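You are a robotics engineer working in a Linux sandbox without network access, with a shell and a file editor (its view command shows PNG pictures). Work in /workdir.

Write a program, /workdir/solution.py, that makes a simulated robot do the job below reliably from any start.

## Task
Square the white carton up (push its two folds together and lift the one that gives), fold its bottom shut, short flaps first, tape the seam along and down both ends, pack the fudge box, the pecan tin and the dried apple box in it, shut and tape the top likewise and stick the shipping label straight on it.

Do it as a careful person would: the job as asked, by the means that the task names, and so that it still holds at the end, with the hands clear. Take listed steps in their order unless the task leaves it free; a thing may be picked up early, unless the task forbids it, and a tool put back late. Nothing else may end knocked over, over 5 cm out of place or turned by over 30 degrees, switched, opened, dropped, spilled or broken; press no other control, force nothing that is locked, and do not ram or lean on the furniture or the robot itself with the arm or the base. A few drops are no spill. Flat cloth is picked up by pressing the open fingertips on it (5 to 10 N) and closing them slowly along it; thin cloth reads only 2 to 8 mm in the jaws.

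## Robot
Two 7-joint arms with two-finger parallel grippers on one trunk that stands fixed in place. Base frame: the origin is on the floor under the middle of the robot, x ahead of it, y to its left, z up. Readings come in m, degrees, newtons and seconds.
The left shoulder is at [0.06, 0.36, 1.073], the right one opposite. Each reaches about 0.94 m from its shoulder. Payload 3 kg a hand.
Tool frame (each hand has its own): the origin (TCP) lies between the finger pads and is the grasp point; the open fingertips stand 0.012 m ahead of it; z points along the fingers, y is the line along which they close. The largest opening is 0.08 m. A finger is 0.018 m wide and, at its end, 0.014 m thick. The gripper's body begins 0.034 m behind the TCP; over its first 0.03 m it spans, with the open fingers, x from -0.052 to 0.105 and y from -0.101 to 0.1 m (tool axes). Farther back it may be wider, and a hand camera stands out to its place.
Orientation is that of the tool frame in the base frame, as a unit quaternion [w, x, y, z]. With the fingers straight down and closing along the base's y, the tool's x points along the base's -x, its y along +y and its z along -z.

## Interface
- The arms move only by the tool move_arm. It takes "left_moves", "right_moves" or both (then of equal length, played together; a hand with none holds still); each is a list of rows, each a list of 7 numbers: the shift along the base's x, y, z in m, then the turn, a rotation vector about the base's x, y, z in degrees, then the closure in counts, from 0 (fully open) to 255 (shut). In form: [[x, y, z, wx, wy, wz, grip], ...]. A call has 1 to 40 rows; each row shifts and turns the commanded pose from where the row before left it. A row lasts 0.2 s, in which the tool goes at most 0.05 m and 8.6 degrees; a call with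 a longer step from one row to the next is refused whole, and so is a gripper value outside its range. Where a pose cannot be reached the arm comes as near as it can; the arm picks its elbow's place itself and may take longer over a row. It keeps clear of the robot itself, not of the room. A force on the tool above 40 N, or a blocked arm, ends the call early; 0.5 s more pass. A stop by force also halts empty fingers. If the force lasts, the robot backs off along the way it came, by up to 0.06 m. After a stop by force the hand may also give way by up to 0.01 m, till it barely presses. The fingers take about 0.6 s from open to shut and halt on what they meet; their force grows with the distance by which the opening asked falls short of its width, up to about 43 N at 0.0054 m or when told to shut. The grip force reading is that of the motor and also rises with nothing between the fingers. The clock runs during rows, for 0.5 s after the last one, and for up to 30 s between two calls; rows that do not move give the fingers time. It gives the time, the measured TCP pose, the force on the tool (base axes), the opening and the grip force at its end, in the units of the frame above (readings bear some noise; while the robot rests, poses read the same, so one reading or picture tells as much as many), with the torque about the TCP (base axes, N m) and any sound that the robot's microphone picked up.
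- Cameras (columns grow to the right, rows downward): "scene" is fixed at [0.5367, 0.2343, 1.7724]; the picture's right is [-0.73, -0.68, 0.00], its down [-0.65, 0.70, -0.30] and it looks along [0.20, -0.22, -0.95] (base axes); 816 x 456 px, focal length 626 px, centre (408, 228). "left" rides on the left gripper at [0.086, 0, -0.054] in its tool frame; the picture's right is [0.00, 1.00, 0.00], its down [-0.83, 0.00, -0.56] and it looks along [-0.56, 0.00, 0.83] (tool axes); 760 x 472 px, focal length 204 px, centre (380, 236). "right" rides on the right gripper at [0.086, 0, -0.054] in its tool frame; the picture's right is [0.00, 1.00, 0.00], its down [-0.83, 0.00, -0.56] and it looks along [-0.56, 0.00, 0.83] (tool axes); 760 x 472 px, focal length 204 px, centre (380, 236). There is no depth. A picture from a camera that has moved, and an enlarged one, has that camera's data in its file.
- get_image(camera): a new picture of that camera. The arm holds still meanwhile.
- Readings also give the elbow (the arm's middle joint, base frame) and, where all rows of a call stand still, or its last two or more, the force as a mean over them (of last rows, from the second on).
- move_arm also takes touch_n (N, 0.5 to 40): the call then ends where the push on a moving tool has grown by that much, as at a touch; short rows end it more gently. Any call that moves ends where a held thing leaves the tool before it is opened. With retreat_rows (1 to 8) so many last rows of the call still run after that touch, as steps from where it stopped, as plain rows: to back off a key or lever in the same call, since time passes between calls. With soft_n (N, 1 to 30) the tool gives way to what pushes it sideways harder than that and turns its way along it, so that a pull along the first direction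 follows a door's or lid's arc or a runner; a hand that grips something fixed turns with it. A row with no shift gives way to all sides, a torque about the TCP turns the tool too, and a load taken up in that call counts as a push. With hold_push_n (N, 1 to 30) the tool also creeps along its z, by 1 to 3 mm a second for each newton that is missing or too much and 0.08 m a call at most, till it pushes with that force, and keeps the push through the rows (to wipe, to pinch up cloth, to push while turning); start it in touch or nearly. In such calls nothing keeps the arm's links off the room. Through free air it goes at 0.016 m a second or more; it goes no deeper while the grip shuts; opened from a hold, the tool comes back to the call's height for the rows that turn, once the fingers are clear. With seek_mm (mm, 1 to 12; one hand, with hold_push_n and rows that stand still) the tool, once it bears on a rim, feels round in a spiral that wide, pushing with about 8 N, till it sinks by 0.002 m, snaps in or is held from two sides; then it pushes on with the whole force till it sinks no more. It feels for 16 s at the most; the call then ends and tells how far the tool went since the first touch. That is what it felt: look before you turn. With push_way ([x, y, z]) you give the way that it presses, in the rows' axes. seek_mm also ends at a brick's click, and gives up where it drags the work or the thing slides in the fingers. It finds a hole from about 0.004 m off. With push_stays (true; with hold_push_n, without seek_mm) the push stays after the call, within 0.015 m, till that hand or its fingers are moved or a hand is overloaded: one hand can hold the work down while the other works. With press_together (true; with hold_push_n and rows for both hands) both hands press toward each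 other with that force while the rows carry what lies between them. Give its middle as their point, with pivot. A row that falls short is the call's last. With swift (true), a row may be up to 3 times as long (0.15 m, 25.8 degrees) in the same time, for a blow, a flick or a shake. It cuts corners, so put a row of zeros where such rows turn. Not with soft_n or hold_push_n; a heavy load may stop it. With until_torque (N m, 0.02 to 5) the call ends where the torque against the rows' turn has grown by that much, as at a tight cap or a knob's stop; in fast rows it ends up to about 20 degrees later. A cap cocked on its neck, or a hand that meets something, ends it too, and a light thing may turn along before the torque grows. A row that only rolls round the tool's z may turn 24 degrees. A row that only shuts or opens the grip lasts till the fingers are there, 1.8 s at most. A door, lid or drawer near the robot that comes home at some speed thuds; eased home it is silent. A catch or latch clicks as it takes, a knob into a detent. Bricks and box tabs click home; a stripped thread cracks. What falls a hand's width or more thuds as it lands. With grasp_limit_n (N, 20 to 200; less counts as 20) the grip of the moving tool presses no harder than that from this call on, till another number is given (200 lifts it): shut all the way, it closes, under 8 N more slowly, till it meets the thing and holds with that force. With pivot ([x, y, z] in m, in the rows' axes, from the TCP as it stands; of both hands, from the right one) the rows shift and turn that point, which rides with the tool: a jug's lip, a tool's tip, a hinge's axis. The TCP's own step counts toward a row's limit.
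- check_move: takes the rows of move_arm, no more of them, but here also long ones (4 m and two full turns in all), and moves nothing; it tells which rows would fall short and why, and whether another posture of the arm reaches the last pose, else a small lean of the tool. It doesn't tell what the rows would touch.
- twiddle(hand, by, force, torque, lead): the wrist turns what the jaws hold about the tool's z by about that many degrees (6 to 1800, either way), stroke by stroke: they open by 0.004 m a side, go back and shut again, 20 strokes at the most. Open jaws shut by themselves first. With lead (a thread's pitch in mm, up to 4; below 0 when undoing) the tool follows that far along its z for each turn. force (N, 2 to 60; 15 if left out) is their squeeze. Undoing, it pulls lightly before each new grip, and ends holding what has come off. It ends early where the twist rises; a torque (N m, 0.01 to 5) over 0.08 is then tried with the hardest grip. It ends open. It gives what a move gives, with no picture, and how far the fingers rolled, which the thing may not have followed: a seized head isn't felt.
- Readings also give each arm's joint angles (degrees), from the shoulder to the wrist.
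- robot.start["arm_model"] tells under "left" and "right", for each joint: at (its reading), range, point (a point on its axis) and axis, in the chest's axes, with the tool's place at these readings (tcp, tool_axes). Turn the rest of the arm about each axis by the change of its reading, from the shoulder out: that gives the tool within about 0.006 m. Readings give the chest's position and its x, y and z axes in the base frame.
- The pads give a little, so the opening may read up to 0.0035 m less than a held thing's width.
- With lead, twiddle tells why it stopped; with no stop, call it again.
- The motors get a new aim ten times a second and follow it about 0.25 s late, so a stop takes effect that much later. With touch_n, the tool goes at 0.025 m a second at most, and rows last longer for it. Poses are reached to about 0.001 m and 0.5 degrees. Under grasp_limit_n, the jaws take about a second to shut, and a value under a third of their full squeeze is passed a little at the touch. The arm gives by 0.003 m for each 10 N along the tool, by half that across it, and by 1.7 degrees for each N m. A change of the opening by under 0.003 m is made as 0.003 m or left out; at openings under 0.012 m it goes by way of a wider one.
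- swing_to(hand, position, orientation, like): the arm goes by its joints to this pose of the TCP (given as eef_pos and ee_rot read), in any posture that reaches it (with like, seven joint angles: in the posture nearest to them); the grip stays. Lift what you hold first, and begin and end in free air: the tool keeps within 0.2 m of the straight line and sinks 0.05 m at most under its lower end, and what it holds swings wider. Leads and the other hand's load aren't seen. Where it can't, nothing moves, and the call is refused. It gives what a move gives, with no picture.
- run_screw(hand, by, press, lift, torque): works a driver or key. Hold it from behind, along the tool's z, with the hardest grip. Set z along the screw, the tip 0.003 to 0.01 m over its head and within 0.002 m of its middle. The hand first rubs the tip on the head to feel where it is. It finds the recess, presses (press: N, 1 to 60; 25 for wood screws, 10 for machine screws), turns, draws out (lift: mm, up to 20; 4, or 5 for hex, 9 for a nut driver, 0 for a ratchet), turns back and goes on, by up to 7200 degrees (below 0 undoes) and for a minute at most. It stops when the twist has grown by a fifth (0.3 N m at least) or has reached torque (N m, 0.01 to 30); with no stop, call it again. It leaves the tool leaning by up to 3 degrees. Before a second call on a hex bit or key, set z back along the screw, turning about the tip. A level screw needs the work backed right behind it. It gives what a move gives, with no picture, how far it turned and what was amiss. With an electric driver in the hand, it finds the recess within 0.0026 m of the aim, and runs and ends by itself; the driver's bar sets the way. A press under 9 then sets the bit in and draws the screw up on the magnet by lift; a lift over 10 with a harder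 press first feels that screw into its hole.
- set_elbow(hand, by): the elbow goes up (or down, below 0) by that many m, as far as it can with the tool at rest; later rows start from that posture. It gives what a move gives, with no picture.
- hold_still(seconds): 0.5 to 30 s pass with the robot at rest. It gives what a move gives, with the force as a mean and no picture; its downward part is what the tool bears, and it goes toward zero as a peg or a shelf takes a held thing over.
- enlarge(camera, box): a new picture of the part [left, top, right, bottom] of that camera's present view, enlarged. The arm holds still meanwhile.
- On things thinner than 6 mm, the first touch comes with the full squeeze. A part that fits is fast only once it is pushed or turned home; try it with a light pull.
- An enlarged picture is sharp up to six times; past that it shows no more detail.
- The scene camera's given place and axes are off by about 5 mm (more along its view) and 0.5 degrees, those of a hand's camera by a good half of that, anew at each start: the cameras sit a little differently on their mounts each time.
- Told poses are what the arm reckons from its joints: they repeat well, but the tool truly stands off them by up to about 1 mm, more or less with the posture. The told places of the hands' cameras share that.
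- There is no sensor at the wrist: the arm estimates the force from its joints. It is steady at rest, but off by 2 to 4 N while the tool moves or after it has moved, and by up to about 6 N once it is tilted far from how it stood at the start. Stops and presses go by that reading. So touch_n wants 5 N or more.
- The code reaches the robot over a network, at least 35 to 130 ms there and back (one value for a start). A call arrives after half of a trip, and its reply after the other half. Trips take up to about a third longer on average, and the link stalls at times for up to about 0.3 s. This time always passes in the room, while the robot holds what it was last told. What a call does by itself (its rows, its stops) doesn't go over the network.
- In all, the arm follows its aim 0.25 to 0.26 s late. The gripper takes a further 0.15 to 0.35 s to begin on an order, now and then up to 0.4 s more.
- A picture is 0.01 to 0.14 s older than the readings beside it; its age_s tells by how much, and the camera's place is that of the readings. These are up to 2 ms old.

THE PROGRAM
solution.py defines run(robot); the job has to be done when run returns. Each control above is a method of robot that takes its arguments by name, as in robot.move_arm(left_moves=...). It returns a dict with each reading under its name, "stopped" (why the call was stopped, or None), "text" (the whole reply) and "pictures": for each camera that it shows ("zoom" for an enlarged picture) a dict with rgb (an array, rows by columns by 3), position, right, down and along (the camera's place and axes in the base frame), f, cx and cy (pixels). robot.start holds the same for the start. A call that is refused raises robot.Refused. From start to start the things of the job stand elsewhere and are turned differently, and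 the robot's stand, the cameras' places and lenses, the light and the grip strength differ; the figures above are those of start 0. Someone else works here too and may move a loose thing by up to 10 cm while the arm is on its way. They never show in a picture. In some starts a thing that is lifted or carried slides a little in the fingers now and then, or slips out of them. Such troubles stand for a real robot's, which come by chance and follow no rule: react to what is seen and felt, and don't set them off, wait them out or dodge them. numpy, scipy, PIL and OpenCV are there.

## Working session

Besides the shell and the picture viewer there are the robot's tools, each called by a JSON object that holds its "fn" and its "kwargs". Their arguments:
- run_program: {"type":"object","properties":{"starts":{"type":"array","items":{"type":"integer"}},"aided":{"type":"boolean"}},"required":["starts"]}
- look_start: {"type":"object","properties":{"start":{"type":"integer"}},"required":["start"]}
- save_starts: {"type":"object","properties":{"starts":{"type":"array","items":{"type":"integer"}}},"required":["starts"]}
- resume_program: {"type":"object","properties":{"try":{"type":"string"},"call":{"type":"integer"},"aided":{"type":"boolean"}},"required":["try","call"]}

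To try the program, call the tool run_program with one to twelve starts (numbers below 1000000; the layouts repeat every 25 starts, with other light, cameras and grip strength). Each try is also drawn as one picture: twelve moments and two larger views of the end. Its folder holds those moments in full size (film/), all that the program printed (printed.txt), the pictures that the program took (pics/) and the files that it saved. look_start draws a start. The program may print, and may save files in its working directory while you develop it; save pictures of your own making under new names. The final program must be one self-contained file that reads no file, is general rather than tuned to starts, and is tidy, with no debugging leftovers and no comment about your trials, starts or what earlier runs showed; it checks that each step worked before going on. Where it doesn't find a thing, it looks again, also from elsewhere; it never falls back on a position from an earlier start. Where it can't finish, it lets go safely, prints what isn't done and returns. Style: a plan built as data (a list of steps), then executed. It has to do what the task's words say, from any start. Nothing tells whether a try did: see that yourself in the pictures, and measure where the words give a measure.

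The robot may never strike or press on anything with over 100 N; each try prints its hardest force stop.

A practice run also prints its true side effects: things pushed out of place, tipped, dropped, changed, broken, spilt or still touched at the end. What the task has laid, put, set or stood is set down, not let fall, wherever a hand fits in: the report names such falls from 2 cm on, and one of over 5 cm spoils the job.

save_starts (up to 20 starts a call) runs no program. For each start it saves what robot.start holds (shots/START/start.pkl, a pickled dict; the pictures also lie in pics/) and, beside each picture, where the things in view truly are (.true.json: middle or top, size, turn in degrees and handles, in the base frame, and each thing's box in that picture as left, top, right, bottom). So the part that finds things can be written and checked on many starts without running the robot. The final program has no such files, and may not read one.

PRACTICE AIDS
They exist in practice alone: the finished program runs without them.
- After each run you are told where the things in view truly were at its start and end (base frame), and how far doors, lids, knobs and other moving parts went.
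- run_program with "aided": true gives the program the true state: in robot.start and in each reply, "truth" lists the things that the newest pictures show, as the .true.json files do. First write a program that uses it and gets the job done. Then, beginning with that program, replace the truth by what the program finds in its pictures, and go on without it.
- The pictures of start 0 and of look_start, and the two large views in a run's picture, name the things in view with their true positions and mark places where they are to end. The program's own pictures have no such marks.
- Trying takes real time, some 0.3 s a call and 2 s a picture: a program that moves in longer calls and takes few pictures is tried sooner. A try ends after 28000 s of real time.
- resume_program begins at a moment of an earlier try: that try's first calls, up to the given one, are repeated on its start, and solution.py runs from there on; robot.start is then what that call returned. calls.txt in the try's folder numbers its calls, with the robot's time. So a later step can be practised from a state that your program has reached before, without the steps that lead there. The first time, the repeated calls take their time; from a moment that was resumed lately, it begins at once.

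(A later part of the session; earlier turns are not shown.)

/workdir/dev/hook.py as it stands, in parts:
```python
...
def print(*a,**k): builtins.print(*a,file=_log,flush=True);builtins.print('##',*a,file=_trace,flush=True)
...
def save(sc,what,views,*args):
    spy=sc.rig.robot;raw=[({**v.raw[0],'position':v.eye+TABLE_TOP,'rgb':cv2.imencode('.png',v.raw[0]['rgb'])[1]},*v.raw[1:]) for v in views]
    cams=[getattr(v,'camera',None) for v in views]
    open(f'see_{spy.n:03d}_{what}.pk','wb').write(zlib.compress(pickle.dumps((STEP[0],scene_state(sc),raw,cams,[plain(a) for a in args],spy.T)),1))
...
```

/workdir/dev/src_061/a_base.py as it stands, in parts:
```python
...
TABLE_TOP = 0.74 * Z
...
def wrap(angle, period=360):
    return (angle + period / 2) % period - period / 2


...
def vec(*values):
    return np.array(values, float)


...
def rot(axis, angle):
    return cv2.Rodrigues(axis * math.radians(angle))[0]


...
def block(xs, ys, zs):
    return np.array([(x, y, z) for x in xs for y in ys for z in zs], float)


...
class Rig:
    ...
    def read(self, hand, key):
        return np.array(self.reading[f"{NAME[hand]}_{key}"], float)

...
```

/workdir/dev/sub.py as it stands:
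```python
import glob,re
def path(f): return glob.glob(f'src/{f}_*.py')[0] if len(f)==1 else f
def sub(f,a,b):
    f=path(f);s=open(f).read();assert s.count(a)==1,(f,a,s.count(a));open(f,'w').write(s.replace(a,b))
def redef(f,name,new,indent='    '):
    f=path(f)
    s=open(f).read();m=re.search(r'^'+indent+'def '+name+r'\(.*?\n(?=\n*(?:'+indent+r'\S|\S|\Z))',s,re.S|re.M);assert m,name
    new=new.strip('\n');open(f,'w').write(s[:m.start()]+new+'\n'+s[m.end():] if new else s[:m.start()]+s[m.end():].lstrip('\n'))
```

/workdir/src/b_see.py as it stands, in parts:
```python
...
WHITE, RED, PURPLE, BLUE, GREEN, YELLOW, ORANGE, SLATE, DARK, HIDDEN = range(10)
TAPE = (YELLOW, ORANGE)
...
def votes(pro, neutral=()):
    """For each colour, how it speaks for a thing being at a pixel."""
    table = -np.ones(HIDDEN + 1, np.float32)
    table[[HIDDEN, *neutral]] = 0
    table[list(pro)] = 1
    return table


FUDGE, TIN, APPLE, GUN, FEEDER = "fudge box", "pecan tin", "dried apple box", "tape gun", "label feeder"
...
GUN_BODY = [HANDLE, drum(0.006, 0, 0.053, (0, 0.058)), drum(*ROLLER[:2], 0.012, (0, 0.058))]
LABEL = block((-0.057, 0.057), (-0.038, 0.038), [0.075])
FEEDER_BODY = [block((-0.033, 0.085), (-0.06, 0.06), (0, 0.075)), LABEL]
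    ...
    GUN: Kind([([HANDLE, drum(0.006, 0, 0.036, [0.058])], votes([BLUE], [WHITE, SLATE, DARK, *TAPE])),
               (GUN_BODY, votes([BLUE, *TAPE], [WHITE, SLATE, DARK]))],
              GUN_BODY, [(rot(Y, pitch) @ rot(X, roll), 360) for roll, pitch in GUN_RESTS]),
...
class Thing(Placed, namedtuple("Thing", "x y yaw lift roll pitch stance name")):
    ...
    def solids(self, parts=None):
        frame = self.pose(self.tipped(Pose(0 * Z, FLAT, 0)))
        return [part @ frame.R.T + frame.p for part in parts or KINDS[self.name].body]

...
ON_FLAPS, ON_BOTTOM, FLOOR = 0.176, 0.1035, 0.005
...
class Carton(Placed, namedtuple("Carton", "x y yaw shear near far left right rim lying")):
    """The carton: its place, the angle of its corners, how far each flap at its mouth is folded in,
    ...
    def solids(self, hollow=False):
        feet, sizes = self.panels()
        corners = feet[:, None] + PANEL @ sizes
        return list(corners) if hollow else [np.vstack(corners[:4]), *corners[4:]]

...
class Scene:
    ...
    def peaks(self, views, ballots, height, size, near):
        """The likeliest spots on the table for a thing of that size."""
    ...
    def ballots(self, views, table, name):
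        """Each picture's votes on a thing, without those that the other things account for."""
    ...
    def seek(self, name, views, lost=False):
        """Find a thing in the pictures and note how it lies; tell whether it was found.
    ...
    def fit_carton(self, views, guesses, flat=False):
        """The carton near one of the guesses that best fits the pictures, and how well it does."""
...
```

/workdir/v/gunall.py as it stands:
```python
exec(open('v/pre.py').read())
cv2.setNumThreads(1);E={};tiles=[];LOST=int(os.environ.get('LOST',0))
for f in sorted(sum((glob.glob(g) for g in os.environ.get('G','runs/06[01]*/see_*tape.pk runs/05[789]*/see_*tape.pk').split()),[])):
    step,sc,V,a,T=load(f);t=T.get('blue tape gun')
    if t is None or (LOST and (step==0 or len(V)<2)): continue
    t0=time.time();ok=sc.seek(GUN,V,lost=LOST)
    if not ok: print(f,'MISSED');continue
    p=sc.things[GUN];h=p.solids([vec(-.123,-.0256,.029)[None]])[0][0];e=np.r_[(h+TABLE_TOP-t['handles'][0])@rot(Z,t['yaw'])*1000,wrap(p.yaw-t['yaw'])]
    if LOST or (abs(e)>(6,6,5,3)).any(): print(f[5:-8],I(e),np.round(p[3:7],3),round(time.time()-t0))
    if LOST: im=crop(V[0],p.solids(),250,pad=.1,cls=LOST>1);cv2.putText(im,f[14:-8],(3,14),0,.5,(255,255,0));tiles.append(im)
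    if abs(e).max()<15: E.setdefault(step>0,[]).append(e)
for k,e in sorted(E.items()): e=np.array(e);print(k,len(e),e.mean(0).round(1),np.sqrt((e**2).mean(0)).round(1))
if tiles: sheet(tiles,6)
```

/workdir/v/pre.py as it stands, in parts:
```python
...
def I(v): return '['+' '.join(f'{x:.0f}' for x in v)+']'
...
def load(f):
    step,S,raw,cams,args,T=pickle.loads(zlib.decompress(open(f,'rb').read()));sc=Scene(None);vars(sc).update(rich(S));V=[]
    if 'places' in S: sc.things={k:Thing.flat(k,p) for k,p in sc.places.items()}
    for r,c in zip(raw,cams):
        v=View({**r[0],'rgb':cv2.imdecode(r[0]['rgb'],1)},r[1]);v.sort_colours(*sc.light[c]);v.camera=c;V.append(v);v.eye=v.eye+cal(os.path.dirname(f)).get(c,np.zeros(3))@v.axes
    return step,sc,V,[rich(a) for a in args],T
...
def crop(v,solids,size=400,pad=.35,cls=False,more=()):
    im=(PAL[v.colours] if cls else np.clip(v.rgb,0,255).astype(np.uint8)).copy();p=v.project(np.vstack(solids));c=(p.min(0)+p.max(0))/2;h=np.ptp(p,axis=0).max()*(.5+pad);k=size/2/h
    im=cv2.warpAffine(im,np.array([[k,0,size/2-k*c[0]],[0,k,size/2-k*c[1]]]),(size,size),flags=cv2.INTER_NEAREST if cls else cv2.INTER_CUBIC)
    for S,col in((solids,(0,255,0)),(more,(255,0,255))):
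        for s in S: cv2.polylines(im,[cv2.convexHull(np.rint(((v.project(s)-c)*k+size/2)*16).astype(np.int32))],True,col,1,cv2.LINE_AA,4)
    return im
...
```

View /workdir/v/a.png

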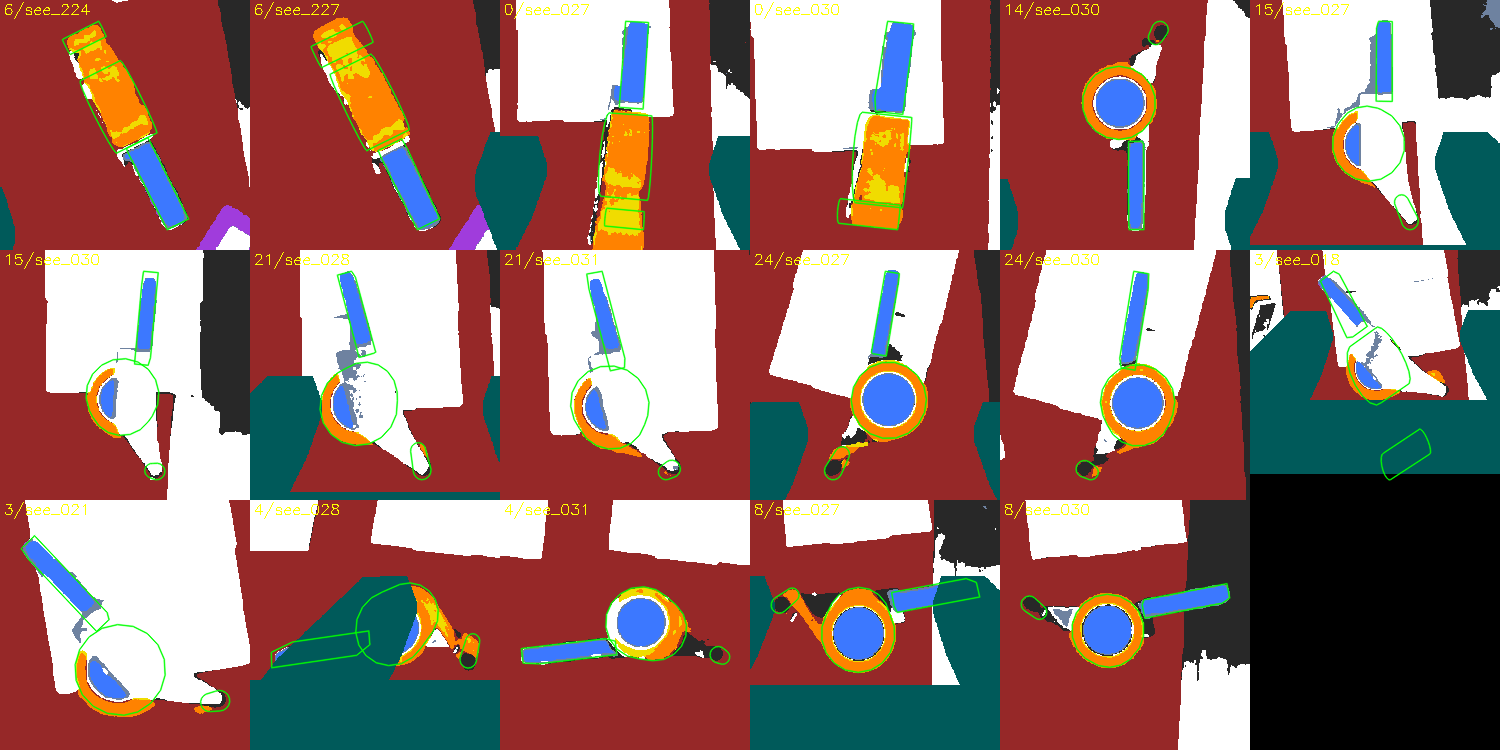

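```bash
cd /workdir && cat > v/t2.py <<'E'
exec(open('dev/sub.py').read())
sub('b','''(GUN_BODY, votes([BLUE, *TAPE]''','''([*GUN_BODY, TAPE_SPAN], votes([BLUE, *TAPE]''')
sub('b','''LABEL = block(''','''TAPE_SPAN = np.vstack([block([x], [y], (0.005, 0.053)) for x, y in ((0.046, 0.035), (0.121, -0.052))])
LABEL = block(''')
E
python3 - < v/t2.py; cat > v/t1.py <<'E'
exec(open('v/pre.py').read())
cv2.setNumThreads(1)
for fs in [sorted(glob.glob(d+'/see_*tape.pk'))[-2:] for d in sorted(glob.glob('runs/062_*')) if d[-2:] not in('t5','t9')]+[[f'runs/061_start6/see_{n}_tape.pk' for n in (221,224)]]:
    step,sc,V,a,T=load(fs[0]);_,_,V2,_,T2=load(fs[1]);t={**T,**T2}['blue tape gun'];t0=time.time()
    if not sc.seek(GUN,V+V2,lost=True): print(fs,'MISSED');continue
    p=sc.things[GUN];h=p.solids([vec(-.123,-.0256,.029)[None]])[0][0];e=np.r_[(h+TABLE_TOP-t['handles'][0])@rot(Z,t['yaw'])*1000,wrap(p.yaw-t['yaw'])]
    print(fs[0][5:-8],I(e),np.round(p[3:7],3),round(time.time()-t0))
E
(python3 - < v/gunall.py > v/o1.txt 2>&1 &) ; python3 - < v/t1.py; sleep 20; grep -v start6 v/o1.txt
cat > v/t1.py <<'E'
exec(open('v/pre.py').read())
step,sc,V,a,T=load('runs/061_start18/see_003_flat.pk')
for spot in sc.peaks(V, sc.ballots(V, votes([WHITE]), "carton"), 0, 0.22, None):
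    c,fit=sc.fit_carton(V,[Carton(*spot, yaw, 2, 0, 0, 0, 0, ON_FLAPS, True) for yaw in (-40, 0, 40)], flat=True);print(spot,np.array(c[:3]),np.round(fit,3))
t=[cv2.resize(x,(750,466)) for x in(np.clip(V[0].rgb,0,255).astype(np.uint8),np.clip(V[1].rgb,0,255).astype(np.uint8))]
step,sc,V,a,T=load('runs/061_start10/see_314_dried.pk');th=sc.things[APPLE];print(th,T[APPLE]['centre'],T[APPLE]['yaw'])
u=np.hstack([crop(V[0],th.solids(),375,cls=c,pad=.6) for c in(0,1)]*2)
Image.fromarray(np.vstack([np.hstack(t),u])).save('v/a.png')
E
python3 - < v/t1.py
```

```text
062_start0/see_027 [4 -5 1 -0] [0.006 0.    1.75  3.   ] 8
062_start14/see_027 [-1 -1 0 1] [0. 0. 0. 0.] 9
062_start15/see_027 [-6 -3 7 -0] [0.008 0.    3.5   1.   ] 8
062_start21/see_028 [-4 -3 0 0] [ 0.005 -3.5    0.     1.   ] 13
062_start24/see_027 [-0 -0 -9 0] [0.002 0.    0.875 0.   ] 10
062_start3/see_018 [2 -3 -3 -1] [0. 0. 0. 1.] 8
062_start4/see_028 [1 1 0 -0] [0. 0. 0. 0.] 12
062_start8/see_027 [-0 1 0 0] [0. 0. 0. 0.] 10
061_start6/see_221 [-3 1 0 -2] [0. 0. 0. 2.] 10
061_start10/see_009 [-6 0 0 1] [0. 0. 0. 0.] 1
False 7 [0.3 1.7 0.  0.3] [1.7 2.8 0.  0.6]
True 53 [-1.2  0.1  0.   0.2] [2.  0.8 0.  0.8]
[0.68  0.295] [0.661 0.342 8.25 ] [0.941 0.003 0.035]
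[1.09 0.38] [1.081 0.458 6.375] [0.814 0.074 0.329]
[0.935 0.05 ] [ 0.718  0.225 38.125] [0.601 0.345 0.284]
[1.35 0.26] [ 1.491  0.028 12.062] [0.519 0.002 0.021]
Thing(x=np.float64(0.6614337874879422), y=np.float64(0.01648575734729378), yaw=np.float64(-0.9375), lift=np.float32(0.041), roll=0, pitch=0, stance=0, name='dried apple box') [0.662, 0.018, 0.803] -91.0
```

View /workdir/v/a.png

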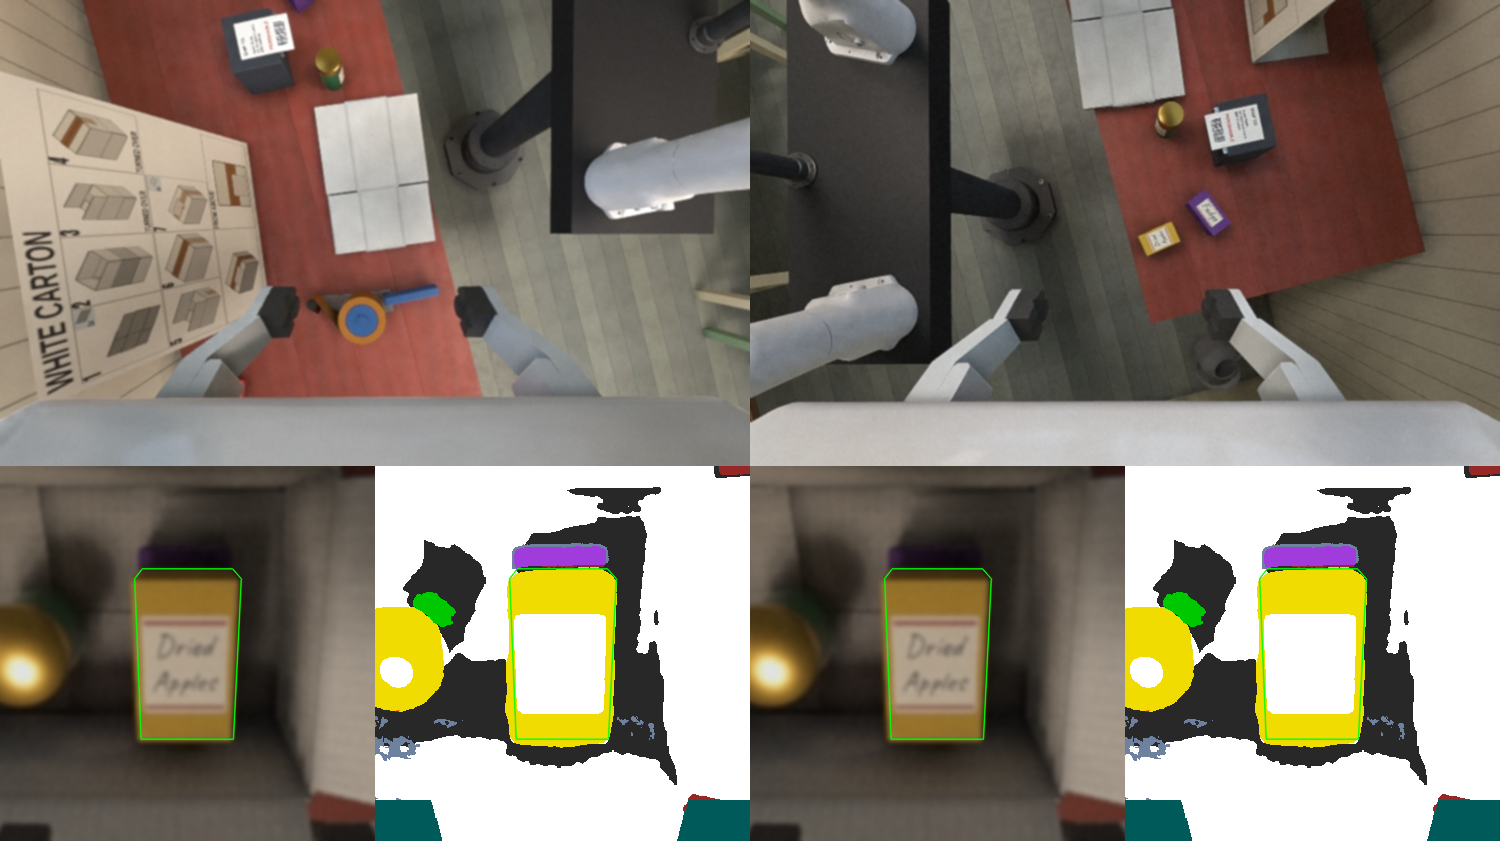

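```bash
cd /workdir && grep -c " sw tape_half" runs/061_*/trace.txt; grep -E "take:1284<tape|carry:1294 \|l|roll_tape:16(42|51|53|54)|tape_half:16(69|70) " runs/061_start4/trace.txt | head -9 | cut -c1-110; grep -hE "carton [0-9]+ " runs/06[01]*/log.txt runs/057*/log.txt | grep -oE "\[0\.[0-9 ]* +0\.[0-9 ]* +0\.[0-9 ]*\] *(BAD)?$" | tr -d '[]' | awk '{print $1,$2,$3}' > v/o1.txt; sort -k1,1n v/o1.txt | uniq | head -12 | tr '\n' ';'; echo; sort -k2,2nr v/o1.txt | uniq| head -6 | tr '\n' ';'
```

```text
runs/061_start0/trace.txt:0
runs/061_start10/trace.txt:1
runs/061_start11/trace.txt:0
runs/061_start15/trace.txt:0
runs/061_start18/trace.txt:0
runs/061_start23/trace.txt:0
runs/061_start4/trace.txt:0
runs/061_start6/trace.txt:0
14 30s mo travel:1122<carry:1294 |l p[779 513 55] w22.0 F[0 0 -4] q[-39 58 33 82 -32 44 -31] 
93 175s mo take:1284<tape_half:1663 |l p[770 521 56] w22.0 F[1 1 -4] q[-30 50 19 96 28 20 102] |r p[690 33 192
94 177s mo travel:1122<carry:1294 |l p[690 573 315] w22.0 F[2 1 -5] q[-46 22 24 97 24 62 84] |r p[690 33 192] 
95 179s sw roll_tape:1642<tape_half:1666 |l p[690 570 315] w22.0 F[2 0 -6] q[-60 25 40 98 16 60 89] |r p[690 3
96 183s mo roll_tape:1642<tape_half:1666 |l p[662 430 476] w22.0 F[1 3 -4] q[-68 -21 54 127 101 37 -54] |r p[6
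109 206s mo roll_tape:1651<tape_half:1666 |l p[663 422 248] w22.0 F[0 9 -3] q[-125 -26 110 136 136 65 -72] |r 
111 211s mo roll_tape:1653<tape_half:1666 |l p[666 360 330] w22.1 F[2 2 -4] q[-89 -24 88 131 130 29 -86] |r p[
112 213s mo roll_tape:1654<tape_half:1666 |l p[661 446 472] w22.1 F[1 3 -4] q[-75 -24 59 126 98 36 -59] |r p[6
115 221s mo tape_half:1669 |l p[692 569 314] w22.0 F[1 2 -4] q[-64 27 46 98 13 59 91] 
0. 0. 0.;0.2 0. 0.;0.21 0. 0.;0.23 0. 0.;0.24 0. 0.;0.26 0. 0.;0.28 0. 0.02;0.29 0. 0.18;0.3 0. 0.11;0.33 0.01 0.;0.34 0. 0.02;0.34 0. 0.06;
0.6 0.02 0.;0.62 0.02 0.;0.67 0.02 0.;0.72 0.02 0.;0.73 0.02 0.01;0.74 0.02 0.01;
```

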